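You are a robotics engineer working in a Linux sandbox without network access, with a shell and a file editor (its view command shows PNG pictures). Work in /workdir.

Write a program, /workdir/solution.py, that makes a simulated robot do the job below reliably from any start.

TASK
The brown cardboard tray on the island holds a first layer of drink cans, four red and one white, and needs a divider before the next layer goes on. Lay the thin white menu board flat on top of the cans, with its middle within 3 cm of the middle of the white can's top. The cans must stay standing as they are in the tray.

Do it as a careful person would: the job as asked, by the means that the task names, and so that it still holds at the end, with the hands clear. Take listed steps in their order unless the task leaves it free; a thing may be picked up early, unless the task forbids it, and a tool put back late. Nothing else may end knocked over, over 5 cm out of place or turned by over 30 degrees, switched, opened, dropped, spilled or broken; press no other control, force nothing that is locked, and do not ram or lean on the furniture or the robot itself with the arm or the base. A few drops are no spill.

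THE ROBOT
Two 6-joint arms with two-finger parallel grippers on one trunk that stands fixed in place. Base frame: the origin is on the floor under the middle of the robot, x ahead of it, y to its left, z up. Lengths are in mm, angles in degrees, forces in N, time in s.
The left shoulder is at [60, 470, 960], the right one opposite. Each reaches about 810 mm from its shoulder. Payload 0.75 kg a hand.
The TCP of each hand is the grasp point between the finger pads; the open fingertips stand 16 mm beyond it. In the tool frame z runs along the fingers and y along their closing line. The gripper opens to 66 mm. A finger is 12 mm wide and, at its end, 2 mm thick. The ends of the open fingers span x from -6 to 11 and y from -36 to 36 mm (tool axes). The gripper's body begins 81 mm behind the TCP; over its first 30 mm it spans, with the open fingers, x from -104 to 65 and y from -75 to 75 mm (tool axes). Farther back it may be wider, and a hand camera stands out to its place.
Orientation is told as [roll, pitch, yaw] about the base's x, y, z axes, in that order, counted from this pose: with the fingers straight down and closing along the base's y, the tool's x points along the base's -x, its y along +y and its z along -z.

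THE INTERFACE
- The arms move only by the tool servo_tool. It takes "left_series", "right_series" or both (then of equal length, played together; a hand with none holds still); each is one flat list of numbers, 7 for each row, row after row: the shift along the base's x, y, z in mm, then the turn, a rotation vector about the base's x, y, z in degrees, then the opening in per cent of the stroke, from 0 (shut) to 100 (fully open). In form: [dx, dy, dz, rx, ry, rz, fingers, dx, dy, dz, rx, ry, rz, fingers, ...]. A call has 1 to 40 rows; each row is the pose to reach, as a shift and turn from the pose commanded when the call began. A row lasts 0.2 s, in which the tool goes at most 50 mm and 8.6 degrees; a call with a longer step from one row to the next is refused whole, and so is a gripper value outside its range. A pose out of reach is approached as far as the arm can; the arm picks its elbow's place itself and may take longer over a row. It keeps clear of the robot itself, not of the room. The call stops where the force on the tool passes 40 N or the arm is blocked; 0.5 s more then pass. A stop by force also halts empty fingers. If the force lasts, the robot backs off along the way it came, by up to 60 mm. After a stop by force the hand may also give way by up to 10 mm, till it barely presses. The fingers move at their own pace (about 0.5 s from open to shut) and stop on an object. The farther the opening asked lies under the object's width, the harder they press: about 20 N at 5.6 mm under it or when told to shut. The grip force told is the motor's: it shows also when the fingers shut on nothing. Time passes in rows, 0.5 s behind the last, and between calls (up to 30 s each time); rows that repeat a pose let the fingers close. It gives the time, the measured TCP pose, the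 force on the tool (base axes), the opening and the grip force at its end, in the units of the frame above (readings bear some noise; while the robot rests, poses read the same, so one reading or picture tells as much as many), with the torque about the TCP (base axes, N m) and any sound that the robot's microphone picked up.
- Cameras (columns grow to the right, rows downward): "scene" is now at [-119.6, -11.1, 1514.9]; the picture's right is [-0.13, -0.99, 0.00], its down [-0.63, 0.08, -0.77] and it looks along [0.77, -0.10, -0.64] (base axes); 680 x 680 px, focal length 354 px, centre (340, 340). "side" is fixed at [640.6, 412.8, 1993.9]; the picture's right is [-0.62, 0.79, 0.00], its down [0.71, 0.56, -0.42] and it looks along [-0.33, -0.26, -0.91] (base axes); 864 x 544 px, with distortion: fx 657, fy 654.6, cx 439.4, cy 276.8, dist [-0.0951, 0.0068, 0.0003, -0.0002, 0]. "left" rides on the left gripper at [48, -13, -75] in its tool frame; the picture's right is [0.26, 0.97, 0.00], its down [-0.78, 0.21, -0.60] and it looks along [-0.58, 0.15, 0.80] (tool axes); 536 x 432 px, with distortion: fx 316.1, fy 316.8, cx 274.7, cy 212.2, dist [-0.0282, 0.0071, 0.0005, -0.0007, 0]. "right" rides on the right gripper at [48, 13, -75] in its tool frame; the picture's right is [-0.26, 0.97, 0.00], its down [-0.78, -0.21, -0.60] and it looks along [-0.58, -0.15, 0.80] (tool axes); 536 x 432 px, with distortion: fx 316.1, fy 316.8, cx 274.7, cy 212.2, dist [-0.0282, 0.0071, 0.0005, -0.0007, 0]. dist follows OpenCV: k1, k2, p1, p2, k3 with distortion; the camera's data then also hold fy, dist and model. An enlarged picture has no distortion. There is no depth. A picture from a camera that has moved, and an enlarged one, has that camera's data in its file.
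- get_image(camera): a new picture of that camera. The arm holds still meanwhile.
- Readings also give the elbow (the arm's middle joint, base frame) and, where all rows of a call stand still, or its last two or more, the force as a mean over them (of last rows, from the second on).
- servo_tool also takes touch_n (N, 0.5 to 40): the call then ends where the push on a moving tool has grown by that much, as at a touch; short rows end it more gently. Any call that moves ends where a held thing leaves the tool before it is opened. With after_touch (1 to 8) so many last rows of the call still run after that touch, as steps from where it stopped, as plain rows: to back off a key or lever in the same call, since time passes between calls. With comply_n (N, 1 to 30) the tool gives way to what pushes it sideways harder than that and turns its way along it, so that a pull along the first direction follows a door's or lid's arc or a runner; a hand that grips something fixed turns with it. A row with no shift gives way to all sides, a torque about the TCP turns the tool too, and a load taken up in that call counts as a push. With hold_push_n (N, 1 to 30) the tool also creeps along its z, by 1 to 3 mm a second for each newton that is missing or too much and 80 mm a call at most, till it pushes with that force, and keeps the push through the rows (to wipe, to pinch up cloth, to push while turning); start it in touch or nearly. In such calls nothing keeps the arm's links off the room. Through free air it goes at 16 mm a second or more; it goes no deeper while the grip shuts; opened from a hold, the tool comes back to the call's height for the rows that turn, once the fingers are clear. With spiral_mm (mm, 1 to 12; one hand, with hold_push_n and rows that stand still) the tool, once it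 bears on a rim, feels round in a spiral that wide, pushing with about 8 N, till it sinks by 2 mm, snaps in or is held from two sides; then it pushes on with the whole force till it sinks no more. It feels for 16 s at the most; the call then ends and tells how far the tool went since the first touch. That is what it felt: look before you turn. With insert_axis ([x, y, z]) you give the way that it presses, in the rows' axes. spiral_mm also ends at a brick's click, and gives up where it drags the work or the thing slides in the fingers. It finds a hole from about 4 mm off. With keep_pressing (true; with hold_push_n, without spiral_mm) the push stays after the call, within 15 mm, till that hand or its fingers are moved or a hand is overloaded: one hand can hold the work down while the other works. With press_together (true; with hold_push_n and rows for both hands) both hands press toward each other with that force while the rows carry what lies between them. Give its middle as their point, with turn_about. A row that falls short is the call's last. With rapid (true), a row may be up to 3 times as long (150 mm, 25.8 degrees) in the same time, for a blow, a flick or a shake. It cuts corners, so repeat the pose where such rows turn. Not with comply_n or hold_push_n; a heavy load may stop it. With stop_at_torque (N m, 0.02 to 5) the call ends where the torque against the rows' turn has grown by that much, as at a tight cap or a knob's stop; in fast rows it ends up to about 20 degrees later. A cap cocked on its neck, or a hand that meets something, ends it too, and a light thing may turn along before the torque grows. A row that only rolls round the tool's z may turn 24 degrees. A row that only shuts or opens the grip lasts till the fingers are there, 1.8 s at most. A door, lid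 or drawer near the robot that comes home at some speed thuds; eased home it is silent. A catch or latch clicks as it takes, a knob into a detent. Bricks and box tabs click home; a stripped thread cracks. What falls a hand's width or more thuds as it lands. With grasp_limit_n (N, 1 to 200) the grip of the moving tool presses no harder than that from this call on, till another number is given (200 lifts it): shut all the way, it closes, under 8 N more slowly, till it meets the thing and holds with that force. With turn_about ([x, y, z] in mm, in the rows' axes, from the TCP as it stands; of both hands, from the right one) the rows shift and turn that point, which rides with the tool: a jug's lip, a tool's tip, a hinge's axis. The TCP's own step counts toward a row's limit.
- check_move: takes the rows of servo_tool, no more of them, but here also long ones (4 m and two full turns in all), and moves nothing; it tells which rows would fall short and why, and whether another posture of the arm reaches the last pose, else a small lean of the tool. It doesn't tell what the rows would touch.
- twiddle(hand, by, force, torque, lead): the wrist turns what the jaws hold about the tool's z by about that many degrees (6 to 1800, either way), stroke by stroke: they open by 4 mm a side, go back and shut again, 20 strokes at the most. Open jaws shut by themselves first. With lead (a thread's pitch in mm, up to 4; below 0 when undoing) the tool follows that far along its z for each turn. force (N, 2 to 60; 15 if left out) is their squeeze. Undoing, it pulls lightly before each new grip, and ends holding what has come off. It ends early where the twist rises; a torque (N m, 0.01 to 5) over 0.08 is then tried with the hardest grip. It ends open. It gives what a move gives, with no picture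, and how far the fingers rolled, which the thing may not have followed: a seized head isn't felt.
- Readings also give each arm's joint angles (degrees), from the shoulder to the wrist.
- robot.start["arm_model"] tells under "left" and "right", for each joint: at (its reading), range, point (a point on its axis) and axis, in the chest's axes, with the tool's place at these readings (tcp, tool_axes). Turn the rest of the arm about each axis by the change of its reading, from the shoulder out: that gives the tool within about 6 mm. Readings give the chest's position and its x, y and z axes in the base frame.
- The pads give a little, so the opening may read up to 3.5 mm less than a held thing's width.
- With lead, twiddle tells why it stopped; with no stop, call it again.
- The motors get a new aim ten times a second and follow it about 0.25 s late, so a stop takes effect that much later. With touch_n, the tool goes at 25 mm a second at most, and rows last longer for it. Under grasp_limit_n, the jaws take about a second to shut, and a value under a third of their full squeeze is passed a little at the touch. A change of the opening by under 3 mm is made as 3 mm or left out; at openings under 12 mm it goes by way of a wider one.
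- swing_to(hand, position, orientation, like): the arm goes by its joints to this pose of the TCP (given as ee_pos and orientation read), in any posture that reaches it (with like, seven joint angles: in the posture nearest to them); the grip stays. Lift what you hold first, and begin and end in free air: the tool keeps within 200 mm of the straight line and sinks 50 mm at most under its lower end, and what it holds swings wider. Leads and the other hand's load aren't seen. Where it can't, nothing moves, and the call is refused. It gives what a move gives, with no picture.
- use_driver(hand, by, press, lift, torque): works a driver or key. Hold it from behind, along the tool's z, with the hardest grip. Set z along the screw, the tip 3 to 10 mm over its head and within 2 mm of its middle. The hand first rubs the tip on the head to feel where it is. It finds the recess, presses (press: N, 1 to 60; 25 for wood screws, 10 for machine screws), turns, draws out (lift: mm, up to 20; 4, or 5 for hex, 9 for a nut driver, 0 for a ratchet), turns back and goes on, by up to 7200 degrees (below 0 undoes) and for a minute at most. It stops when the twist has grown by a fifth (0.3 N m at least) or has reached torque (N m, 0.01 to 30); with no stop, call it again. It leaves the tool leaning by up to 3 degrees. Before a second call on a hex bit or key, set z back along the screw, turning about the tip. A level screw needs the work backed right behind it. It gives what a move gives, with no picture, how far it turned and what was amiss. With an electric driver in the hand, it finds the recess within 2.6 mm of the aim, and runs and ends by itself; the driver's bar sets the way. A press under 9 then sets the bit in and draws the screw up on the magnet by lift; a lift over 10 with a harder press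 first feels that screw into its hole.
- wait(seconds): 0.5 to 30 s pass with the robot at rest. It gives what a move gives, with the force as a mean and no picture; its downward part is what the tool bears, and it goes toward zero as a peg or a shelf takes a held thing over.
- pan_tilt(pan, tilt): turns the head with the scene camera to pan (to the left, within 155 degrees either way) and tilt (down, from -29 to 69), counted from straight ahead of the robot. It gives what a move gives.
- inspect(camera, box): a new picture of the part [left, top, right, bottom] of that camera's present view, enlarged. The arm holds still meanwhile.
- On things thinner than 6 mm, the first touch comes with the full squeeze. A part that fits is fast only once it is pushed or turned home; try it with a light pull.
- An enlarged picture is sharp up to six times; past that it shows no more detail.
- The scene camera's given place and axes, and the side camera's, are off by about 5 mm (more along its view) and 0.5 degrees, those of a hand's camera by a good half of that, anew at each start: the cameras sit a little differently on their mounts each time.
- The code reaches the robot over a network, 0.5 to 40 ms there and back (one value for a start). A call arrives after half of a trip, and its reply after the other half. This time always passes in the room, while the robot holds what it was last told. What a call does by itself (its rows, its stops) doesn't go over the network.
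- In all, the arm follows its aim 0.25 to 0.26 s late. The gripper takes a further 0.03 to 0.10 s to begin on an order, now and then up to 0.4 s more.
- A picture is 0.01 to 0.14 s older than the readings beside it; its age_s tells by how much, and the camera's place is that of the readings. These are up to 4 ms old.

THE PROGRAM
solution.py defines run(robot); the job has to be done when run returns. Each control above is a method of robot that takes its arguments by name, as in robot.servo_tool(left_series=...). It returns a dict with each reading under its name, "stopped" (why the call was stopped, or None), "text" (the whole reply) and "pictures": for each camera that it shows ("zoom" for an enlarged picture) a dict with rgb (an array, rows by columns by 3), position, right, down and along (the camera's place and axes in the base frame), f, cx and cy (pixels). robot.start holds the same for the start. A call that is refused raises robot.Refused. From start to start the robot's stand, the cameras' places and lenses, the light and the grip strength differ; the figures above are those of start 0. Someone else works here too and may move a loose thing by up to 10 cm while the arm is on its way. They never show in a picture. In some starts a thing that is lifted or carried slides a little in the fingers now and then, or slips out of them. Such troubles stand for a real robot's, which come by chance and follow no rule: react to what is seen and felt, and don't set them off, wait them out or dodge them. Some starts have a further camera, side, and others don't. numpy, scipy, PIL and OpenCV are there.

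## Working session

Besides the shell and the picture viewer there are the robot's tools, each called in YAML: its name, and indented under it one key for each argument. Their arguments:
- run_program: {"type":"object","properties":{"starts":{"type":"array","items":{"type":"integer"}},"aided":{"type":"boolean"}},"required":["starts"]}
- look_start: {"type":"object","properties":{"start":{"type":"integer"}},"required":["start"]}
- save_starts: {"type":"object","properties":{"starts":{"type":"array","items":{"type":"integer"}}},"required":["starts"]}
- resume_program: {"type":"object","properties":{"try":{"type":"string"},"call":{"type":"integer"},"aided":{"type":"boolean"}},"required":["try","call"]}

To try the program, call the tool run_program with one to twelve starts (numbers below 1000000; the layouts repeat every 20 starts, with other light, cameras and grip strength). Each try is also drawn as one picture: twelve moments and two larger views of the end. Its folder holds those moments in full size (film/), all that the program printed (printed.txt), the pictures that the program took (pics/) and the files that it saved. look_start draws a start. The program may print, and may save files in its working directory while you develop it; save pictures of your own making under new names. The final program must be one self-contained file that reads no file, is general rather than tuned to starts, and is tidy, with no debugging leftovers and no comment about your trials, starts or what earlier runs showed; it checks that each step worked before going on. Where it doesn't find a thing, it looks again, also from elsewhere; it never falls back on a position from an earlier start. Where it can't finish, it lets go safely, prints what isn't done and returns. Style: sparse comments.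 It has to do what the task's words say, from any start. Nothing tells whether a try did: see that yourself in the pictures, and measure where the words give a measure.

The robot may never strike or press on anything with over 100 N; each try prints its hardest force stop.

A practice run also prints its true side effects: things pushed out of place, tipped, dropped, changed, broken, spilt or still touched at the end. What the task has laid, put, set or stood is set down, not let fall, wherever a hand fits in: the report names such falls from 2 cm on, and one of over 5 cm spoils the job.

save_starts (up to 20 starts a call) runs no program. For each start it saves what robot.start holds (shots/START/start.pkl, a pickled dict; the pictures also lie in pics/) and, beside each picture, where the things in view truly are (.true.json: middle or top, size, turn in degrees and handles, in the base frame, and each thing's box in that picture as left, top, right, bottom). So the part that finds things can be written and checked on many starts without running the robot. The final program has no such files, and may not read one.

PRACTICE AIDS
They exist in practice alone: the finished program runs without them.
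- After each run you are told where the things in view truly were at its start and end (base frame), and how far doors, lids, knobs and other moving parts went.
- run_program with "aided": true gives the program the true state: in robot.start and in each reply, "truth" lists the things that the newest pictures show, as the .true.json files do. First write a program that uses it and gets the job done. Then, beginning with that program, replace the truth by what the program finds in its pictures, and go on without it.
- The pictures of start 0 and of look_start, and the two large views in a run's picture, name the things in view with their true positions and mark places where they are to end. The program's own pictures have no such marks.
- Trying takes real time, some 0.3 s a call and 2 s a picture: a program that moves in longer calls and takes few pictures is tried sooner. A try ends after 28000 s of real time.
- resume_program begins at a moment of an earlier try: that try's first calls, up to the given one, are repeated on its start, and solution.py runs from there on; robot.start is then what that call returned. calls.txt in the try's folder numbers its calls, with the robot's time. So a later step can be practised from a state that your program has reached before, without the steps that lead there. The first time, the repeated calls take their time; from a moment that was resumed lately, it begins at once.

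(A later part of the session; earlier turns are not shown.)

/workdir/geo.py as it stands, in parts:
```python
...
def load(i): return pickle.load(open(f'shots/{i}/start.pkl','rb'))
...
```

```bash
cd /workdir; cat > lib.py <<'E'
import numpy as np, cv2, pickle
from scipy.spatial.transform import Rotation as Rot
from scipy.optimize import least_squares
np.set_printoptions(precision=1,suppress=True,linewidth=160)
R0=np.diag([-1.,1,-1])
class Arm:
    def __init__(s,start,h):
        m=start['arm_model'][h]
        s.idx=[i for i,(a,b) in enumerate(m['range']) if b>a]
        s.at=np.array(m['at'])[s.idx]; s.lo,s.hi=np.array(m['range'])[s.idx].T
        c=np.array(start['chest position'])
        s.pt=np.array(m['point'])[s.idx]+c; s.ax=np.array(m['axis'])[s.idx]
        s.ax/=np.linalg.norm(s.ax,axis=1)[:,None]
        s.tcp=np.array(m['tcp'])+c; s.R=Rot.from_matrix(np.array(m['tool_axes']).T).as_matrix()
    def fk(s,q):
        R=np.eye(3);t=np.zeros(3);P=[]
        Rs=Rot.from_rotvec(s.ax*np.radians(q-s.at)[:,None]).as_matrix()
        for p,Ri in zip(s.pt,Rs):
            P.append(R@p+t); t=t+R@(p-Ri@p); R=R@Ri
        return R@s.tcp+t,R@s.R,np.array(P)
    def ik(s,p,R,q0):
        def f(q):
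            a,b,_=s.fk(q); return np.r_[a-p,200*Rot.from_matrix(b@R.T).as_rotvec()]
        r=least_squares(f,np.clip(q0,s.lo+1e-3,s.hi-1e-3),bounds=(s.lo,s.hi))
        return r.x,np.linalg.norm(r.fun)
def level(yaw,sgn):
    z=np.array([np.cos(np.radians(yaw)),np.sin(np.radians(yaw)),0]);y=np.array([0,0,sgn*1.]);return np.c_[np.cross(y,z),y,z]
def rpy(r,p,y): return Rot.from_euler('xyz',[r,p,y],degrees=True).as_matrix()@R0
class Bot:
    def __init__(s,robot):
        s.r=robot;s.last=robot.start;s.open={'left':100,'right':100}
    def pose(s,h): return np.array(s.last[h+'_ee_pos']),rpy(*s.last[h+'_orientation'])
    def show(s,h,tag):
        l=s.last
        print(tag,'t',l['time'],l[h+'_ee_pos'],l[h+'_orientation'],'F',l[h+'_contact_force'],'T',l[h+'_torque'],'w',l[h+'_width'],l[h+'_finger_force'],'q',l[h+'_joint angles'],'stop',l['stopped'])
        for t in l.get('truth',{}).get('things',[]) if isinstance(l.get('truth'),dict) else l.get('truth',[]):
            if 'board' in t['name']: print('     board',t['centre'],t['yaw'],t['tilt'],t['foot_top_z'])
    def rel(s,h,d,w=(0,0,0),step=30,turn=6,op=None,hold=0,n=None,tag='',**kw):
        d=np.array(d,float);w=np.array(w,float)
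        if op is not None: s.open[h]=op
        n=n or int(max(1,np.ceil(np.linalg.norm(d)/step),np.ceil(np.linalg.norm(w)/turn)))
        rows=[np.r_[d*(i+1)/n,w*(i+1)/n,s.open[h]] for i in range(n)]
        rows+=[rows[-1]]*hold
        s.last=s.r.servo_tool(**{h+'_series':[float(x) for x in np.ravel(rows)]},**kw)
        s.show(h,tag);return s.last
    def go(s,h,p,R=None,**kw):
        p0,Q=s.pose(h)
        w=np.zeros(3) if R is None else Rot.from_matrix(R@Q.T).as_rotvec(degrees=True)
        return s.rel(h,np.array(p)-p0,w,**kw)
    def pic(s,cam):
        s.last=s.r.get_image(camera=cam);return s.last['pictures'][cam]
    def truth(s,name):
        T=s.last['truth']; T=T['things'] if isinstance(T,dict) else T
        return [t for t in T if name in t['name']]
E
cat > exp.py <<'E'
def run(robot):
    b=Bot(robot);h='left'
    print(type(robot.start['truth']))
    c=np.array(b.truth('board')[0]['centre'])
    b.go('right',[300,-470,1180],tag='park')
    print(b.last['text'],list(b.last['pictures']))
    b.go(h,[300,470,1200],tag='park',op=0)
    b.last=robot.pan_tilt(pan=0,tilt=45);print(list(b.last['pictures']))
    r=robot.inspect(camera='scene',box=[200,220,480,420]);print({k:(v if k!='rgb' else v.shape) for k,v in r['pictures']['zoom'].items()})
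    p=c+[-20,0,0]
    yaw=np.degrees(np.arctan2(p[1]-470,p[0]-60))
    R=rpy(0,-25,yaw)
    b.go(h,[330,p[1]+100,1180],R,tag='a')
    b.go(h,p+[0,0,60],R,tag='hover')
    b.go(h,p+[0,0,45],R,tag='hover')
    b.pic('left');b.pic('scene');b.pic('side')
    b.rel(h,[0,0,-50],step=3,touch_n=4,tag='touch')
    print(b.last['text'])
    b.last=robot.wait(seconds=0.5);b.show(h,'wait')
    b.rel(h,[0,0,-4],step=2,hold=2,tag='press')
    b.pic('scene');b.show(h,'pic')
    for i in range(4):
        b.rel(h,[-32,0,0],step=8,tag='drag')
        b.pic('scene');b.show(h,'pic')
    b.rel(h,[0,0,60],step=10,tag='up')
    b.pic('scene');b.show(h,'pic')
E
cat lib.py exp.py > solution.py
```

```text
(no output)
```

run_program:
  starts: [0]
  aided: true

```text
start 0: the program crashed; ended at 16 s after 14 calls; force stops 0; side effects: none; picture: runs/002_start0/film.png
truly, at the start (base frame, mm): magnetic menu board middle [560.0, 80.0, 922.0], turned -90.0 degrees; soda can middle [540.0, -170.0, 985.0], turned -90.0 degrees; soda can middle [485.0, -245.0, 985.0], turned -90.0 degrees; soda can middle [485.0, -95.0, 985.0], turned -90.0 degrees; cardboard tray middle [540.0, -170.0, 955.0], turned -90.0 degrees; fork middle [466.0, 394.0, 1020.0], turned 47.0 degrees; fork middle [458.0, 386.0, 1020.0], turned 48.0 degrees; soda can middle [595.0, -245.0, 985.0], turned -90.0 degrees; soda can middle [595.0, -95.0, 985.0], turned -90.0 degrees; fork middle [425.0, 349.0, 1015.0], turned 48.0 degrees; fork middle [422.0, 345.0, 1015.0], turned 48.0 degrees; spoon middle [489.0, 335.0, 1016.0], turned -132.0 degrees; cutlery caddy middle [455.0, 340.0, 994.0], turned -42.0 degrees; spoon middle [484.0, 330.0, 1015.0], turned -132.0 degrees; spoon middle [452.0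, 295.0, 1020.0], turned -132.0 degrees; spoon middle [444.0, 285.0, 1021.0], turned -132.0 degrees
truly, at the end (base frame, mm): magnetic menu board middle [560.0, 80.0, 922.0], turned -90.0 degrees; soda can middle [540.0, -170.0, 985.0], turned -90.0 degrees; soda can middle [485.0, -95.0, 985.0], turned -90.0 degrees; soda can middle [595.0, -95.0, 985.0], turned -90.0 degrees; spoon middle [444.0, 285.0, 1021.0], turned -132.0 degrees; spoon middle [452.0, 295.0, 1020.0], turned -132.0 degrees; cardboard tray middle [540.0, -170.0, 955.0], turned -90.0 degrees; spoon middle [484.0, 330.0, 1015.0], turned -132.0 degrees; spoon middle [489.0, 335.0, 1016.0], turned -132.0 degrees; cutlery caddy middle [455.0, 340.0, 994.0], turned -42.0 degrees; island top near drawer middle [622.0, -145.0, 790.0], slid to 0.0 (shut 0.0, open 390.0); fork middle [422.0, 345.0, 1015.0], turned 48.0 degrees; fork middle [425.0, 349.0, 1015.0], turned 48.0 degrees; fork middle [458.0, 386.0, 1020.0], turned 48.0 degrees; fork middle [466.0, 394.0, 1020.0], turned 47.0 degrees; soda can middle [485.0, -245.0, 985.0], turned -90.0 degrees
truly, parts that move: island top near drawer slides from 0 (shut) to 390 (open) mm: 0 at the start, 0 to 0 on the way, 0 at the end
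2, -24.1, -39.0] F [7.0, -6.0, 0.6] T [0.21, 0.11, 0.03] w 0.0 14.7 q [38.9, 39.5, 0.0, 55.6, 0.3, 60.9, -0.2] stop stopped in row 5 (left hand): the force on the tool changed by as much as was asked; the commanded pose now lies on the row's line, as far along as the tool got
     board [560.0, 80.0, 922.0] -90.0 0 [920.0, 924.0]
     board [540.0, -170.0, 955.0] -90.0 0 [920.0, 990.0]
time: 13.2
left_ee_pos: [539.4, 81.7, 944.6]
left_orientation: [-0.2, -24.1, -39.0]
left_contact_force: [7.0, -6.0, 0.6]
left_torque: [0.21, 0.11, 0.03]
left_width: 0.0
left_finger_force: 14.7
left_joint angles: [38.9, 39.5, 0.0, 55.6, 0.3, 60.9, -0.2]
left_elbow: [244.0, 321.0, 1154.0]
right_ee_pos: [303.9, -473.1, 1178.5]
right_orientation: [0.6, 1.2, -0.1]
right_contact_force: [-2.0, 1.0, -2.2]
right_torque: [-0.01, -0.28, -0.01]
right_width: 65.9
right_finger_force: 0.1
right_joint angles: [-1.2, -16.8, 0.0, 84.5, 0.6, 113.5, -0.9]
right_elbow: [30.1, -469.0, 1264.2]
left joints allow a turn about the tool's z of: [170.0, -170.0]
chest position: [0.1, -0.1, 960.0]
chest axes: [[1.0, 0.0, 0.0], [0.0, 1.0, 0.0], [0.0, 0.0, 1.0]]
head pan, tilt: [-0.1, 45.0]
stopped in row 5 (left hand): the force on the tool changed by as much as was asked; the commanded pose now lies on the row's line, as far along as the tool got
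wait t 14.2 [539.3, 81.7, 944.4] [-0.3, -24.1, -39.0] F [13.9, -12.1, 2.8] T [0.31, 0.22, 0.01] w 0.0 14.3 q [38.9, 39.5, 0.0, 55.7, 0.3, 60.8, -0.2] stop None
     board [560.0, 80.0, 922.0] -90.0 0 [920.0, 924.0]
     board [540.0, -170.0, 955.0] -90.0 0 [920.0, 990.0]
press t 15.6 [539.4, 81.9, 941.3] [-0.3, -24.2, -38.9] F [13.5, -9.7, 4.1] T [0.27, 0.3, 0.01] w 0.0 13.3 q [38.9, 39.4, 0.0, 56.4, 0.3, 60.0, -0.2] stop None
     board [560.0, 80.0, 922.0] -90.0 0 [920.0, 924.0]
     board [540.0, -170.0, 955.0] -90.0 0 [920.0, 990.0]
Traceback (most recent call last):
  File "solution.py", line 75, in run
    b.pic('scene');b.show(h,'pic')
                   ~~~~~~^^^^^^^^^
  File "solution.py", line 35, in show
    print(tag,'t',l['time'],l[h+'_ee_pos'],l[h+'_orientation'],'F',l[h+'_contact_force'],'T',l[h+'_torque'],'w',l[h+'_width'],l[h+'_finger_force'],'q',l[h+'_joint angles'],'stop',l['stopped'])
                  ~^^^^^^^^
KeyError: 'time'
```

```bash
cd /workdir; ls -R runs/002_start0 | head -70; head -c 6000 runs/002_start0/printed.txt; cat runs/002_start0/calls.txt
```

```text
runs/002_start0:
calls.txt
film
film.png
pics
printed.txt
solution.py

runs/002_start0/film:
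00_0s.png
01_0s.png
02_5s.png
03_5s.png
04_11s.png
05_11s.png
06_12s.png
07_12s.png
08_16s.png
09_16s.png
10_16s.png
11_16s.png

runs/002_start0/pics:
000_left.json
000_left.png
000_right.json
000_right.png
000_scene.json
000_scene.png
000_side.json
000_side.png
005_zoom.json
005_zoom.png
010_left.json
010_left.png
011_scene.json
011_scene.png
012_side.json
012_side.png
016_scene.json
016_scene.png
<class 'list'>
park t 2.6 [304.6, -471.9, 1176.4] [0.5, 1.5, 0.1] F [3.1, 0.3, -6.0] T [-0.06, -0.41, -0.07] w 65.9 0.0 q [-0.8, -16.6, 0.0, 84.8, 0.5, 113.4, -0.8] stop None
     board [560.0, 80.0, 922.0] -90.0 0 [920.0, 924.0]
     board [540.0, -170.0, 955.0] -90.0 0 [920.0, 990.0]
time: 2.6
left_ee_pos: [272.3, 636.1, 1149.9]
left_orientation: [-1.0, 1.3, 0.0]
left_contact_force: [-1.8, 0.1, -2.4]
left_torque: [0.13, -0.17, 0.01]
left_width: 65.9
left_finger_force: 0.0
left_joint angles: [-38.1, -13.6, 0.0, 87.4, 0.0, 107.9, -38.2]
left_elbow: [50.0, 462.1, 1266.1]
right_ee_pos: [304.6, -471.9, 1176.4]
right_orientation: [0.5, 1.5, 0.1]
right_contact_force: [3.1, 0.3, -6.0]
right_torque: [-0.06, -0.41, -0.07]
right_width: 65.9
right_finger_force: 0.0
right_joint angles: [-0.8, -16.6, 0.0, 84.8, 0.5, 113.4, -0.8]
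right_elbow: [32.1, -469.9, 1265.1]
right joints allow a turn about the tool's z of: [170.0, -170.0]
chest position: [0.1, -0.1, 960.0]
chest axes: [[1.0, 0.0, 0.0], [0.0, 1.0, 0.0], [0.0, 0.0, 1.0]]
head pan, tilt: [-7.3, 39.4] []
park t 4.3 [298.6, 473.5, 1200.7] [-0.5, 1.3, 0.2] F [-8.2, 0.8, -12.1] T [0.07, -0.29, 0.02] w 0.0 13.8 q [-1.3, -15.8, 0.0, 78.9, 0.6, 118.2, -0.9] stop None
     board [560.0, 80.0, 922.0] -90.0 0 [920.0, 924.0]
[]
{'position': array([-123.2,   -0.1, 1506.5]), 'right': array([-0., -1.,  0.]), 'down': array([-0.7,  0. , -0.7]), 'along': array([ 0.7, -0. , -0.7]), 'f': 858.8, 'cx': 340.0, 'cy': 388.6, 'age_s': 0.03, 'rgb': (680, 680, 3)}
a t 8.0 [330.6, 180.9, 1176.0] [0.1, -24.4, -38.7] F [-8.9, 9.1, -9.0] T [0.18, 0.29, 0.05] w 0.0 13.7 q [49.0, -5.7, 0.0, 77.5, -4.4, 84.2, 9.9] stop None
     board [560.0, 80.0, 922.0] -90.0 0 [920.0, 924.0]
hover t 10.9 [538.8, 74.2, 976.8] [0.0, -24.9, -39.6] F [-12.4, 9.4, -1.9] T [0.24, 0.15, 0.02] w 0.0 14.5 q [39.6, 39.6, 0.0, 49.5, 0.0, 66.0, -0.1] stop None
     board [560.0, 80.0, 922.0] -90.0 0 [920.0, 924.0]
     board [540.0, -170.0, 955.0] -90.0 0 [920.0, 990.0]
hover t 11.7 [540.4, 79.5, 957.3] [0.0, -24.4, -39.2] F [13.8, -12.0, 4.2] T [0.26, 0.2, -0.03] w 0.0 13.6 q [39.1, 39.5, 0.0, 53.2, 0.1, 62.9, -0.2] stop None
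     board [560.0, 80.0, 922.0] -90.0 0 [920.0, 924.0]
     board [540.0, -170.0, 955.0] -90.0 0 [920.0, 990.0]
touch t 13.2 [539.4, 81.7, 944.6] [-0.2, -24.1, -39.0] F [7.0, -6.0, 0.6] T [0.21, 0.11, 0.03] w 0.0 14.7 q [38.9, 39.5, 0.0, 55.6, 0.3, 60.9, -0.2] stop stopped in row 5 (left hand): the force on the tool changed by as much as was asked; the commanded pose now lies on the row's line, as far along as the tool got
     board [560.0, 80.0, 922.0] -90.0 0 [920.0, 924.0]
     board [540.0, -170.0, 955.0] -90.0 0 [920.0, 990.0]
time: 13.2
left_ee_pos: [539.4, 81.7, 944.6]
left_orientation: [-0.2, -24.1, -39.0]
left_contact_force: [7.0, -6.0, 0.6]
left_torque: [0.21, 0.11, 0.03]
left_width: 0.0
left_finger_force: 14.7
left_joint angles: [38.9, 39.5, 0.0, 55.6, 0.3, 60.9, -0.2]
left_elbow: [244.0, 321.0, 1154.0]
right_ee_pos: [303.9, -473.1, 1178.5]
right_orientation: [0.6, 1.2, -0.1]
right_contact_force: [-2.0, 1.0, -2.2]
right_torque: [-0.01, -0.28, -0.01]
right_width: 65.9
right_finger_force: 0.1
right_joint angles: [-1.2, -16.8, 0.0, 84.5, 0.6, 113.5, -0.9]
right_elbow: [30.1, -469.0, 1264.2]
left joints allow a turn about the tool's z of: [170.0, -170.0]
chest position: [0.1, -0.1, 960.0]
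chest axes: [[1.0, 0.0, 0.0], [0.0, 1.0, 0.0], [0.0, 0.0, 1.0]]
head pan, tilt: [-0.1, 45.0]
stopped in row 5 (left hand): the force on the tool changed by as much as was asked; the commanded pose now lies on the row's line, as far along as the tool got
wait t 14.2 [539.3, 81.7, 944.4] [-0.3, -24.1, -39.0] F [13.9, -12.1, 2.8] T [0.31, 0.22, 0.01] w 0.0 14.3 q [38.9, 39.5, 0.0, 55.7, 0.3, 60.8, -0.2] stop None
     board [560.0, 80.0, 922.0] -90.0 0 [920.0, 924.0]
     board [540.0, -170.0, 955.0] -90.0 0 [920.0, 990.0]
press t 15.6 [539.4, 81.9, 941.3] [-0.3, -24.2, -38.9] F [13.5, -9.7, 4.1] T [0.27, 0.3, 0.01] w 0.0 13.3 q [38.9, 39.4, 0.0, 56.4, 0.3, 60.0, -0.2] stop None
     board [560.0, 80.0, 922.0] -90.0 0 [920.0, 924.0]
     board [540.0, -170.0, 955.0] -90.0 0 [920.0, 990.0]
Traceback (most recent call last):
  File "solution.py", line 75, in run
    b.pic('scene');b.show(h,'pic')
                   ~~~~~~^^^^^^^^^
  File "solution.py", line 35, in show
    print(tag,'t',l['time'],l[h+'_ee_pos'],l[h+'_orientation'],'F',l[h+'_contact_force'],'T',l[h+'_torque'],'w',l[h+'_width'],l[h+'_finger_force'],'q',l[h+'_joint angles'],'stop',l['stopped'])
                  ~^^^^^^^^
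KeyError: 'time'
1 2.6 s servo_tool
2 4.3 s servo_tool
3 5.4 s pan_tilt
4 5.5 s inspect
5 8.0 s servo_tool
6 10.9 s servo_tool
7 11.7 s servo_tool
8 11.7 s get_image
9 11.7 s get_image
10 11.8 s get_image
11 13.2 s servo_tool
12 14.2 s wait
13 15.6 s servo_tool
14 15.6 s get_image
```

View /workdir/runs/002_start0/film.png

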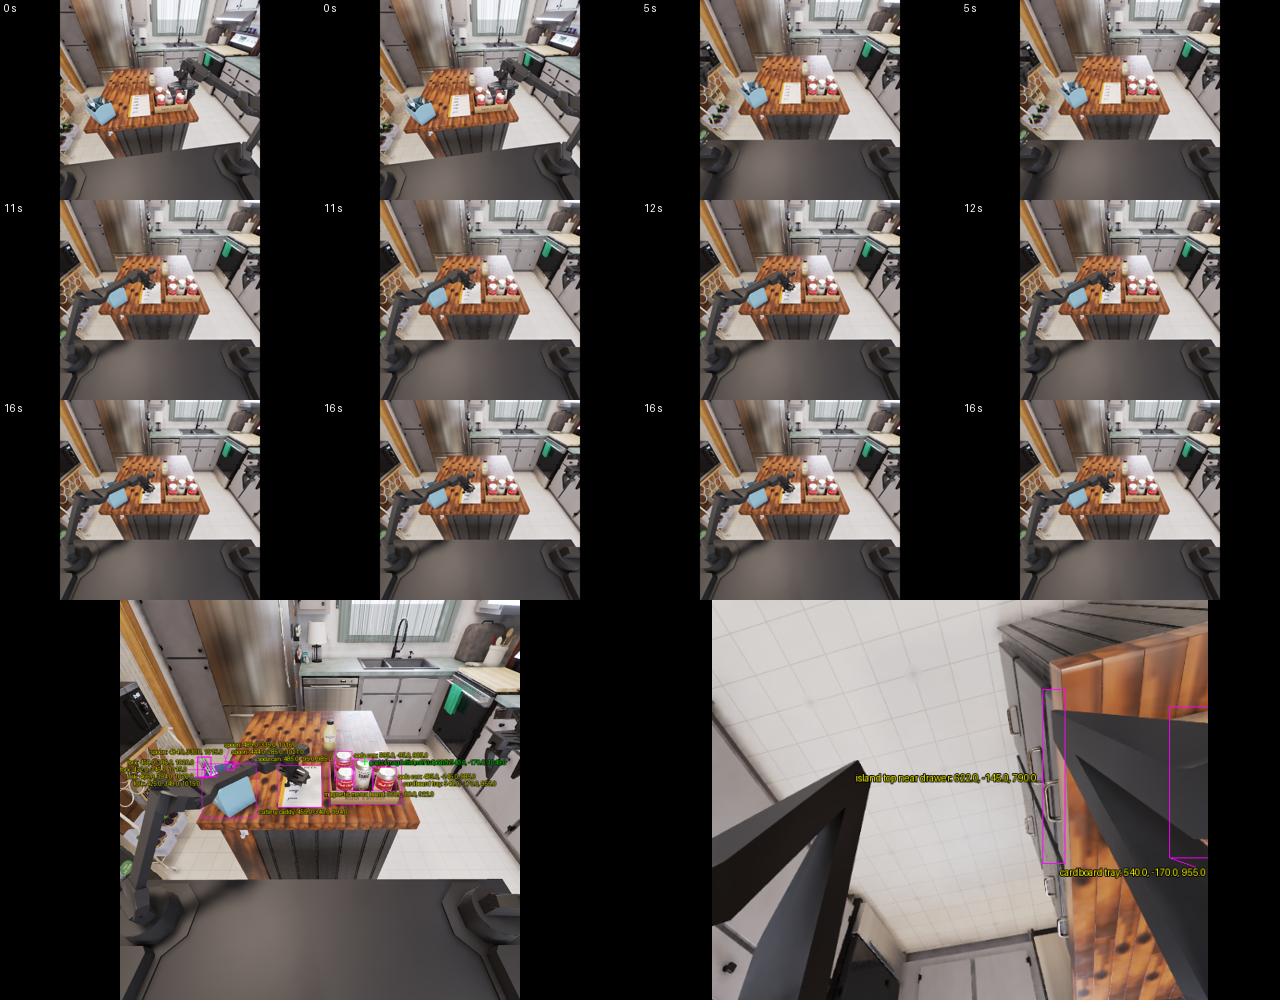

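```bash
cd /workdir; python3 - <<'E'
s=open('lib.py').read()
s=s.replace("s.last=s.r.get_image(camera=cam);return s.last['pictures'][cam]","r=s.r.get_image(camera=cam);s.last['truth']=r.get('truth',[]);return r['pictures'][cam]")
s=s.replace("if 'board' in t['name']: print('     board'","if 'menu' in t['name']: print('     board'")
s=s.replace("'stop',l['stopped'])","(l['stopped'] or '')[:70])")
open('lib.py','w').write(s)
E
cat > exp.py <<'E'
def run(robot):
    b=Bot(robot);h='left'
    c=np.array(b.truth('menu')[0]['centre'])
    b.go('right',[300,-470,1180],tag='park')
    b.go(h,[300,470,1200],tag='park',op=0)
    b.last=robot.pan_tilt(pan=0,tilt=45)
    r=robot.inspect(camera='scene',box=[230,220,450,420])
    p=c+[-20,0,0]
    yaw=np.degrees(np.arctan2(p[1]-470,p[0]-60))
    R=rpy(0,-25,yaw)
    b.go(h,[330,p[1]+100,1180],R,tag='a')
    b.go(h,p+[0,0,60],R,tag='hover')
    b.go(h,p+[0,0,45],R,tag='hover')
    for i in range(9):
        b.rel(h,[0,0,-4],step=2,hold=2,tag='press')
    r=robot.inspect(camera='scene',box=[230,220,450,420])
    for i in range(4):
        b.rel(h,[-32,0,0],step=8,tag='drag')
    b.pic('left')
    b.rel(h,[0,0,60],step=10,tag='up')
E
cat lib.py exp.py > solution.py
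```

```text
(no output)
```

run_program:
  starts: [0]
  aided: true

```text
start 0: the program ran to its end; ended at 31 s after 23 calls; force stops 0; side effects: none; picture: runs/003_start0/film.png
truly, at the start (base frame, mm): magnetic menu board middle [560.0, 80.0, 922.0], turned -90.0 degrees; soda can middle [540.0, -170.0, 985.0], turned -90.0 degrees; soda can middle [485.0, -245.0, 985.0], turned -90.0 degrees; soda can middle [485.0, -95.0, 985.0], turned -90.0 degrees; cardboard tray middle [540.0, -170.0, 955.0], turned -90.0 degrees; fork middle [466.0, 394.0, 1020.0], turned 47.0 degrees; fork middle [458.0, 386.0, 1020.0], turned 48.0 degrees; soda can middle [595.0, -245.0, 985.0], turned -90.0 degrees; soda can middle [595.0, -95.0, 985.0], turned -90.0 degrees; fork middle [425.0, 349.0, 1015.0], turned 48.0 degrees; fork middle [422.0, 345.0, 1015.0], turned 48.0 degrees; spoon middle [489.0, 335.0, 1016.0], turned -132.0 degrees; cutlery caddy middle [455.0, 340.0, 994.0], turned -42.0 degrees; spoon middle [484.0, 330.0, 1015.0], turned -132.0 degrees; spoon middle [452.0, 295.0, 1020.0], turned -132.0 degrees; spoon middle [444.0, 285.0, 1021.0], turned -132.0 degrees
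truly, at the end (base frame, mm): magnetic menu board middle [434.0, 83.0, 922.0], turned -90.0 degrees; soda can middle [540.0, -170.0, 985.0], turned -90.0 degrees; soda can middle [485.0, -95.0, 985.0], turned -90.0 degrees; spoon middle [444.0, 285.0, 1021.0], turned -132.0 degrees; spoon middle [452.0, 295.0, 1020.0], turned -132.0 degrees; spoon middle [484.0, 330.0, 1015.0], turned -132.0 degrees; soda can middle [595.0, -95.0, 985.0], turned -90.0 degrees; cutlery caddy middle [455.0, 340.0, 994.0], turned -42.0 degrees; spoon middle [489.0, 335.0, 1016.0], turned -132.0 degrees; fork middle [422.0, 345.0, 1015.0], turned 48.0 degrees; fork middle [425.0, 349.0, 1015.0], turned 48.0 degrees; cardboard tray middle [540.0, -170.0, 955.0], turned -90.0 degrees; fork middle [458.0, 386.0, 1020.0], turned 48.0 degrees; fork middle [466.0, 394.0, 1020.0], turned 47.0 degrees; soda can middle [485.0, -245.0, 985.0], turned -90.0 degrees; island top near drawer middle [622.0, -145.0, 790.0], slid to 0.0 (shut 0.0, open 390.0)
truly, parts that move: island top near drawer slides from 0 (shut) to 390 (open) mm: 0 at the start, 0 to 0 on the way, 0 at the end
0] -90.0 0 [920.0, 924.0]
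press t 15.5 [540.6, 81.3, 950.1] [-0.1, -24.8, -39.0] F [10.7, -7.6, 4.8] T [0.15, 0.33, -0.02] w 0.0 13.8 q [38.9, 39.2, 0.0, 55.4, 0.1, 60.8, -0.1] 
     board [560.0, 80.0, 922.0] -90.0 0 [920.0, 924.0]
press t 16.8 [540.1, 81.7, 946.0] [-0.1, -24.7, -39.0] F [10.2, -8.4, 4.5] T [0.17, 0.28, -0.02] w 0.0 14.0 q [38.9, 39.1, 0.0, 56.1, 0.1, 60.1, -0.1] 
     board [560.0, 80.0, 922.0] -90.0 0 [920.0, 924.0]
press t 18.1 [540.4, 81.4, 944.8] [-0.1, -24.9, -39.0] F [9.0, -8.0, 5.2] T [0.22, 0.31, -0.02] w 0.0 13.7 q [38.9, 39.1, 0.0, 56.4, 0.1, 59.6, -0.1] 
     board [560.0, 80.0, 922.0] -90.0 0 [920.0, 924.0]
press t 19.5 [540.2, 81.8, 940.4] [-0.1, -24.9, -38.9] F [8.9, -7.4, 3.6] T [0.24, 0.28, 0.01] w 0.0 13.5 q [38.9, 39.1, 0.0, 57.3, 0.1, 58.7, -0.1] 
     board [560.0, 80.0, 922.0] -90.0 0 [920.0, 924.0]
press t 20.8 [541.0, 81.0, 939.8] [-0.1, -25.3, -38.9] F [7.0, -6.1, 5.9] T [0.25, 0.22, 0.04] w 0.0 12.9 q [38.9, 39.1, 0.0, 57.5, 0.1, 58.2, -0.1] 
     board [561.0, 80.0, 922.0] -90.0 0 [920.0, 924.0]
press t 22.1 [541.7, 80.5, 939.7] [-0.1, -25.8, -38.9] F [15.1, -12.2, 10.9] T [0.26, 0.34, 0.04] w 0.0 13.5 q [38.9, 38.9, 0.0, 58.1, 0.1, 57.2, -0.1] 
     board [561.0, 79.0, 922.0] -90.0 0 [920.0, 924.0]
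press t 23.5 [541.7, 80.5, 939.7] [-0.1, -26.3, -38.9] F [15.1, -11.9, 11.5] T [0.25, 0.29, -0.02] w 0.0 13.2 q [38.9, 38.6, 0.0, 58.9, 0.1, 56.3, -0.1] 
     board [562.0, 79.0, 922.0] -90.0 0 [920.0, 924.0]
drag t 24.9 [515.1, 83.7, 939.8] [0.1, -26.7, -38.7] F [16.7, -10.9, 10.0] T [0.11, 0.27, 0.02] w 0.0 13.6 q [40.6, 33.1, 0.0, 68.5, -1.2, 51.8, 2.5] 
     board [535.0, 82.0, 922.0] -90.0 0 [920.0, 924.0]
drag t 26.2 [483.8, 83.0, 939.9] [0.1, -26.6, -38.7] F [15.3, -11.8, 9.9] T [0.17, 0.28, 0.02] w 0.0 13.7 q [43.1, 28.3, 0.0, 76.6, -2.7, 48.6, 5.8] 
     board [504.0, 81.0, 922.0] -90.0 0 [920.0, 924.0]
drag t 27.5 [451.4, 83.3, 940.1] [0.1, -26.5, -38.7] F [15.9, -10.8, 9.2] T [0.09, 0.27, 0.08] w 0.0 14.1 q [45.8, 23.9, 0.0, 83.9, -4.5, 46.1, 9.5] 
     board [471.0, 82.0, 922.0] -90.0 0 [920.0, 924.0]
drag t 28.9 [420.2, 82.2, 939.9] [0.1, -26.7, -38.7] F [13.3, -10.4, 10.0] T [0.16, 0.19, 0.05] w 0.0 14.0 q [48.9, 20.1, 0.0, 89.9, -6.7, 43.9, 13.9] 
     board [440.0, 80.0, 922.0] -89.0 0 [920.0, 924.0]
up t 30.6 [412.8, 83.9, 973.5] [0.4, -23.2, -39.2] F [0.9, -1.1, -8.7] T [-0.2, -0.24, 0.01] w 0.0 14.1 q [49.3, 18.8, 0.0, 84.3, -5.4, 54.3, 12.4] 
     board [434.0, 83.0, 922.0] -90.0 0 [920.0, 924.0]
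```

```bash
cd /workdir; cat >> lib.py <<'E'
    def q(s,h): return np.delete(np.array(s.last[h+'_joint angles']),2)
    def joints(s,h,A,q1,op=None,step=35,turn=7,tag=''):
        if op is not None: s.open[h]=op
        q0=s.q(h)
        for n in range(2,200):
            P=[A.fk(q0+(q1-q0)*i/n)[:2] for i in range(n+1)]
            if all(np.linalg.norm(a[0]-b[0])<step and Rot.from_matrix(a[1]@b[1].T).magnitude()<np.radians(turn) for a,b in zip(P,P[1:])): break
        print('n',n,'lowest',min(p[0][2] for p in P))
        rows=[np.r_[p-P[0][0],Rot.from_matrix(R@P[0][1].T).as_rotvec(degrees=True),s.open[h]] for p,R in P[1:]]
        s.last=s.r.servo_tool(**{h+'_series':[float(x) for x in np.ravel(rows)]});s.show(h,tag)
E
cat > exp.py <<'E'
def run(robot):
    b=Bot(robot);h='left'
    print(robot.start.keys())
    A=Arm(pickle.loads(ST),h)
    c=np.array([434,83,922.])
    b.open[h]=0
    b.go(h,[330,100,1060],tag='up')
    R=level(0,1)
    q,e=A.ik([250,83,1040],R,np.array([83,36,110,-96,86,56.]))
    b.joints(h,A,q,tag='swing')
    b.go(h,[255,83,924],R,tag='down',op=70)
    b.go(h,[255,83,924],R,tag='down',hold=1)
    b.pic('left');b.pic('side');robot.inspect(camera='scene',box=[230,260,450,460])
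    b.go(h,[322,83,924],R,tag='in',step=12)
    b.go(h,[322,83,924],R,tag='in',hold=1)
    b.pic('left');b.pic('side');robot.inspect(camera='scene',box=[230,260,450,460])
    b.rel(h,[0,0,0],op=0,hold=3,tag='shut')
    b.pic('left')
    b.rel(h,[0,0,40],step=8,tag='lift')
    b.pic('left');b.pic('side');robot.inspect(camera='scene',box=[230,260,450,460])
    b.rel(h,[0,0,130],step=15,tag='lift')
    b.pic('left');b.pic('side');robot.inspect(camera='scene',box=[200,220,450,460])
    R=level(-30,1)
    b.go(h,np.array([540,-170,1090])-112*R[:,2],R,step=15,turn=3,tag='over')
    b.go(h,np.array([540,-170,1090])-112*R[:,2],R,step=15,turn=3,tag='over')
    b.pic('left');b.pic('side');robot.inspect(camera='scene',box=[260,200,480,420])
    for i in range(5): b.rel(h,[0,0,-9],step=3,tag='lower')
    b.pic('left');b.pic('side')
    b.rel(h,[0,0,0],op=40,hold=3,tag='open')
    b.rel(h,-70*R[:,2],step=12,tag='back')
    b.pic('side');robot.inspect(camera='scene',box=[260,200,480,420])
E
python3 - <<'E'
import pickle
s=pickle.load(open('/workdir/shots/0/start.pkl','rb'))
open('/workdir/st.py','w').write('ST=%r\n'%pickle.dumps({k:s[k] for k in('arm_model','chest position')}))
E
cat lib.py st.py exp.py > solution.py
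```

```text
(no output)
```

resume_program:
  try: "003_start0"
  call: 23
  aided: true

```text
start 0: the program ran to its end; ended at 60 s after 38 calls; force stops 0; side effects: menu board is still touched; picture: runs/004_start0/film.png
truly, at the start (base frame, mm): magnetic menu board middle [560.0, 80.0, 922.0], turned -90.0 degrees; soda can middle [540.0, -170.0, 985.0], turned -90.0 degrees; soda can middle [485.0, -245.0, 985.0], turned -90.0 degrees; soda can middle [485.0, -95.0, 985.0], turned -90.0 degrees; cardboard tray middle [540.0, -170.0, 955.0], turned -90.0 degrees; fork middle [466.0, 394.0, 1020.0], turned 47.0 degrees; fork middle [458.0, 386.0, 1020.0], turned 48.0 degrees; soda can middle [595.0, -245.0, 985.0], turned -90.0 degrees; soda can middle [595.0, -95.0, 985.0], turned -90.0 degrees; fork middle [425.0, 349.0, 1015.0], turned 48.0 degrees; fork middle [422.0, 345.0, 1015.0], turned 48.0 degrees; spoon middle [489.0, 335.0, 1016.0], turned -132.0 degrees; cutlery caddy middle [455.0, 340.0, 994.0], turned -42.0 degrees; spoon middle [484.0, 330.0, 1015.0], turned -132.0 degrees; spoon middle [452.0, 295.0, 1020.0], turned -132.0 degrees; spoon middle [444.0, 285.0, 1021.0], turned -132.0 degrees
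truly, at the end (base frame, mm): magnetic menu board middle [491.0, -158.0, 1054.0], turned -125.0 degrees; soda can middle [540.0, -170.0, 985.0], turned -90.0 degrees; soda can middle [488.0, -96.0, 985.0], turned -94.0 degrees; cardboard tray middle [540.0, -170.0, 955.0], turned -90.0 degrees; soda can middle [485.0, -245.0, 985.0], turned -90.0 degrees; soda can middle [595.0, -95.0, 985.0], turned -90.0 degrees; soda can middle [595.0, -245.0, 985.0], turned -90.0 degrees; island top near drawer middle [622.0, -145.0, 790.0], slid to 0.0 (shut 0.0, open 390.0); spoon middle [444.0, 285.0, 1021.0], turned -132.0 degrees; spoon middle [452.0, 295.0, 1020.0], turned -132.0 degrees; spoon middle [484.0, 330.0, 1015.0], turned -132.0 degrees; spoon middle [489.0, 335.0, 1016.0], turned -132.0 degrees; cutlery caddy middle [455.0, 340.0, 994.0], turned -42.0 degrees; fork middle [422.0, 345.0, 1015.0], turned 48.0 degrees; fork middle [425.0, 349.0, 1015.0], turned 48.0 degrees
truly, parts that move: island top near drawer slides from 0 (shut) to 390 (open) mm: 0 at the start, 0 to 0 on the way, 0 at the end
 0.01] w 3.5 20.0 q [80.8, 35.1, 0.0, 109.8, -97.7, 84.8, 55.3] 
     board [434.0, 82.0, 922.0] -89.0 0 [920.0, 925.0]
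lift t 44.2 [323.6, 80.0, 949.2] [89.9, 1.3, -90.0] F [0.1, -7.5, -10.6] T [0.0, -0.26, 0.14] w 3.2 20.2 q [80.7, 31.7, 0.0, 109.7, -97.3, 84.2, 50.4] 
     board [435.0, 81.0, 941.0] -90.0 2 [934.0, 949.0]
lift t 46.7 [325.2, 74.7, 1076.1] [89.7, 1.8, -89.9] F [-1.1, -0.5, -8.6] T [-0.03, -0.16, 0.22] w 3.2 19.9 q [80.6, 16.7, 0.0, 104.0, -94.5, 81.9, 29.1] 
     board [437.0, 74.0, 1066.0] -90.0 3 [1057.0, 1076.0]
over t 50.3 [440.2, -110.2, 1099.7] [89.2, -2.0, -120.1] F [-9.4, 19.3, -1.5] T [0.02, -0.1, 0.25] w 3.2 20.3 q [66.6, 37.3, 0.0, 64.2, -103.8, 37.9, 19.9] 
     board [534.0, -167.0, 1094.0] -121.0 5 [1080.0, 1109.0]
over t 51.1 [442.9, -115.8, 1088.4] [89.8, -0.2, -120.5] F [-8.9, 19.0, -0.6] T [0.09, 0.25, -0.26] w 3.2 20.3 q [66.5, 39.2, 0.0, 63.5, -106.4, 37.9, 20.8] 
     board [537.0, -173.0, 1084.0] -121.0 3 [1073.0, 1094.0]
lower t 52.4 [442.8, -115.5, 1086.3] [90.5, -0.6, -120.5] F [-0.4, 0.8, 4.7] T [0.07, 0.25, -0.27] w 3.2 20.0 q [66.5, 39.4, 0.0, 64.0, -108.3, 38.3, 23.1] 
     board [537.0, -173.0, 1083.0] -121.0 3 [1073.0, 1093.0]
lower t 53.6 [444.2, -115.6, 1077.0] [90.5, -0.6, -120.3] F [2.4, -2.6, 4.8] T [0.11, 0.26, -0.3] w 3.2 19.8 q [66.4, 40.2, 0.0, 64.4, -109.8, 38.8, 25.0] 
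     board [539.0, -173.0, 1073.0] -121.0 3 [1063.0, 1083.0]
lower t 54.7 [444.2, -115.8, 1067.8] [90.5, -0.6, -120.4] F [2.5, -2.9, 4.7] T [0.06, 0.29, -0.32] w 3.2 20.4 q [66.4, 40.6, 0.0, 65.3, -111.3, 39.2, 26.9] 
     board [538.0, -173.0, 1064.0] -121.0 3 [1054.0, 1074.0]
lower t 55.8 [443.8, -115.1, 1060.2] [90.5, -0.6, -120.4] F [0.9, -2.3, 5.0] T [0.09, 0.34, -0.33] w 3.2 20.0 q [66.4, 41.0, 0.0, 66.1, -112.8, 39.7, 28.8] 
     board [538.0, -172.0, 1057.0] -121.0 3 [1046.0, 1067.0]
lower t 57.0 [444.5, -116.3, 1054.7] [90.9, -0.6, -120.4] F [0.6, -1.4, 6.2] T [0.13, 0.26, -0.3] w 3.2 20.5 q [66.4, 41.8, 0.0, 66.2, -114.2, 40.2, 30.3] 
     board [539.0, -173.0, 1052.0] -121.0 3 [1045.0, 1060.0]
open t 58.6 [443.4, -116.5, 1063.4] [92.3, -0.1, -120.6] F [-2.0, 0.6, 9.7] T [0.11, 0.08, -0.13] w 24.3 0.0 q [66.4, 41.4, 0.0, 66.1, -115.7, 40.5, 30.8] 
     board [538.0, -174.0, 1050.0] -120.0 2 [1044.0, 1057.0]
back t 60.3 [387.1, -83.3, 1029.1] [89.3, 1.0, -120.4] F [7.1, -18.2, -4.7] T [0.11, 0.26, -0.19] w 26.2 0.3 q [71.1, 33.6, 0.0, 85.4, -118.6, 48.0, 38.7] 
     board [491.0, -158.0, 1054.0] -125.0 11 [1021.0, 1088.0]
```

```bash
cd /workdir; head -c 2300 runs/004_start0/printed.txt; ls runs/004_start0/pics/*.png | xargs -n1 basename | tr '\n' ' '
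cat > mont.py <<'E'
import sys
from PIL import Image,ImageDraw
fs=sys.argv[3:];nc=int(sys.argv[1]);w=int(sys.argv[2])
ims=[Image.open(f).convert('RGB') for f in fs]
ims=[i.resize((w,int(i.height*w/i.width))) for i in ims]
rows=[ims[i:i+nc] for i in range(0,len(ims),nc)]
W=Image.new('RGB',(w*nc,sum(max(i.height for i in r) for r in rows)));y=0;k=0
for r in rows:
    for j,i in enumerate(r):
        W.paste(i,(w*j,y));ImageDraw.Draw(W).text((w*j+3,y+3),'/'.join(fs[k].split('/')[-3:]),fill=(0,255,0));k+=1
    y+=max(i.height for i in r)
W.save('/workdir/pics/a.png')
E
cd runs/004_start0/pics; python3 /workdir/mont.py 4 440 $(ls *left.png | grep -v ^000 | tail -n 7) $(ls *zoom.png|tail -n 6)
```

```text
dict_keys(['stopped', 'text', 'time', 'left_ee_pos', 'left_orientation', 'left_contact_force', 'left_torque', 'left_width', 'left_finger_force', 'left_joint angles', 'left_elbow', 'right_ee_pos', 'right_orientation', 'right_contact_force', 'right_torque', 'right_width', 'right_finger_force', 'right_joint angles', 'right_elbow', "left joints allow a turn about the tool's z of", 'chest position', 'chest axes', 'head pan, tilt', 'truth', 'pictures', 'arm_model'])
up t 32.2 [333.8, 95.1, 1067.8] [0.6, -23.7, -39.4] F [2.5, -1.3, -8.3] T [-0.31, -0.1, -0.09] w 0.0 13.8 q [57.1, 5.5, 0.0, 84.9, -8.2, 67.3, 19.4] 
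     board [434.0, 83.0, 922.0] -90.0 0 [920.0, 924.0]
n 15 lowest 1007.1708470911799
swing t 35.7 [249.8, 87.6, 1058.7] [88.6, -0.1, -92.4] F [1.2, -2.1, 4.1] T [0.03, 0.33, -0.23] w 0.0 13.9 q [91.5, 13.9, 0.0, 111.5, -89.4, 88.5, 35.4] 
     board [434.0, 83.0, 922.0] -90.0 0 [920.0, 924.0]
down t 37.3 [252.5, 83.0, 922.9] [90.5, 0.8, -90.6] F [-1.1, 10.6, 6.2] T [0.03, 0.25, -0.26] w 46.1 0.1 q [91.1, 34.9, 0.0, 111.9, -89.8, 90.7, 55.9] 
     board [434.0, 83.0, 922.0] -90.0 0 [920.0, 924.0]
down t 38.2 [254.6, 84.1, 922.4] [90.2, -0.1, -89.7] F [0.3, 10.8, 5.2] T [0.06, -0.1, -0.09] w 46.1 0.0 q [90.8, 35.0, 0.0, 111.4, -89.2, 90.8, 56.5] 
     board [434.0, 83.0, 922.0] -90.0 0 [920.0, 924.0]
in t 40.1 [319.9, 84.2, 923.7] [89.8, 0.0, -89.7] F [-2.6, 9.9, 4.6] T [-0.03, -0.21, 0.27] w 46.1 0.1 q [81.2, 35.1, 0.0, 110.3, -96.9, 85.0, 55.5] 
     board [434.0, 83.0, 922.0] -90.0 0 [920.0, 924.0]
in t 41.0 [322.7, 82.1, 925.2] [90.0, -0.1, -90.1] F [-3.3, 10.3, 5.8] T [-0.01, -0.21, 0.3] w 46.1 0.1 q [80.8, 35.1, 0.0, 110.0, -97.6, 84.7, 55.5] 
     board [434.0, 83.0, 922.0] -90.0 0 [920.0, 924.0]
shut t 42.7 [323.0, 81.2, 926.4] [90.2, -0.1, -90.0] F [-1.5, 11.2, 7.1] T [0.13, 0.01, 0.01] w 3.5 20.0 q [80.8, 35.1, 0.0, 109.8, -97.7, 84.8, 55.3] 
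     board [434.0, 82.0, 922.0] -89.0 0 [920.0, 925.0]
lift t 44.2 [323.6, 80.0, 949.2] [89.9, 1.3, -90.0] F [0.1, -7.5, -10.6] T [0.0, -0.26, 0.14] w 3.2 20.2 q [80.7, 31.7, 0.0, 109.7, -97.3, 84.2, 50.4] 
     board [435.0, 81.0, 941.0] -90.0 2 [934.0, 949.0]
lift t 46.7 [325.2, 74.7, 1076.1] [89.7, 1.8, -89.9] F [-1.1, -0.5, -8.6] T [-0.03, -0.16, 0.22] w 3.2 19.9 q [80.6, 16.7, 0.0, 104.0, -94.5, 81.9, 29.035_left.png 036_side.png 037_zoom.png 041_left.png 042_side.png 043_zoom.png 045_left.png 047_left.png 048_side.png 049_zoom.png 052_left.png 053_side.png 054_zoom.png 057_left.png 058_side.png 059_zoom.png 066_left.png 067_side.png 071_side.png 072_zoom.png 
```

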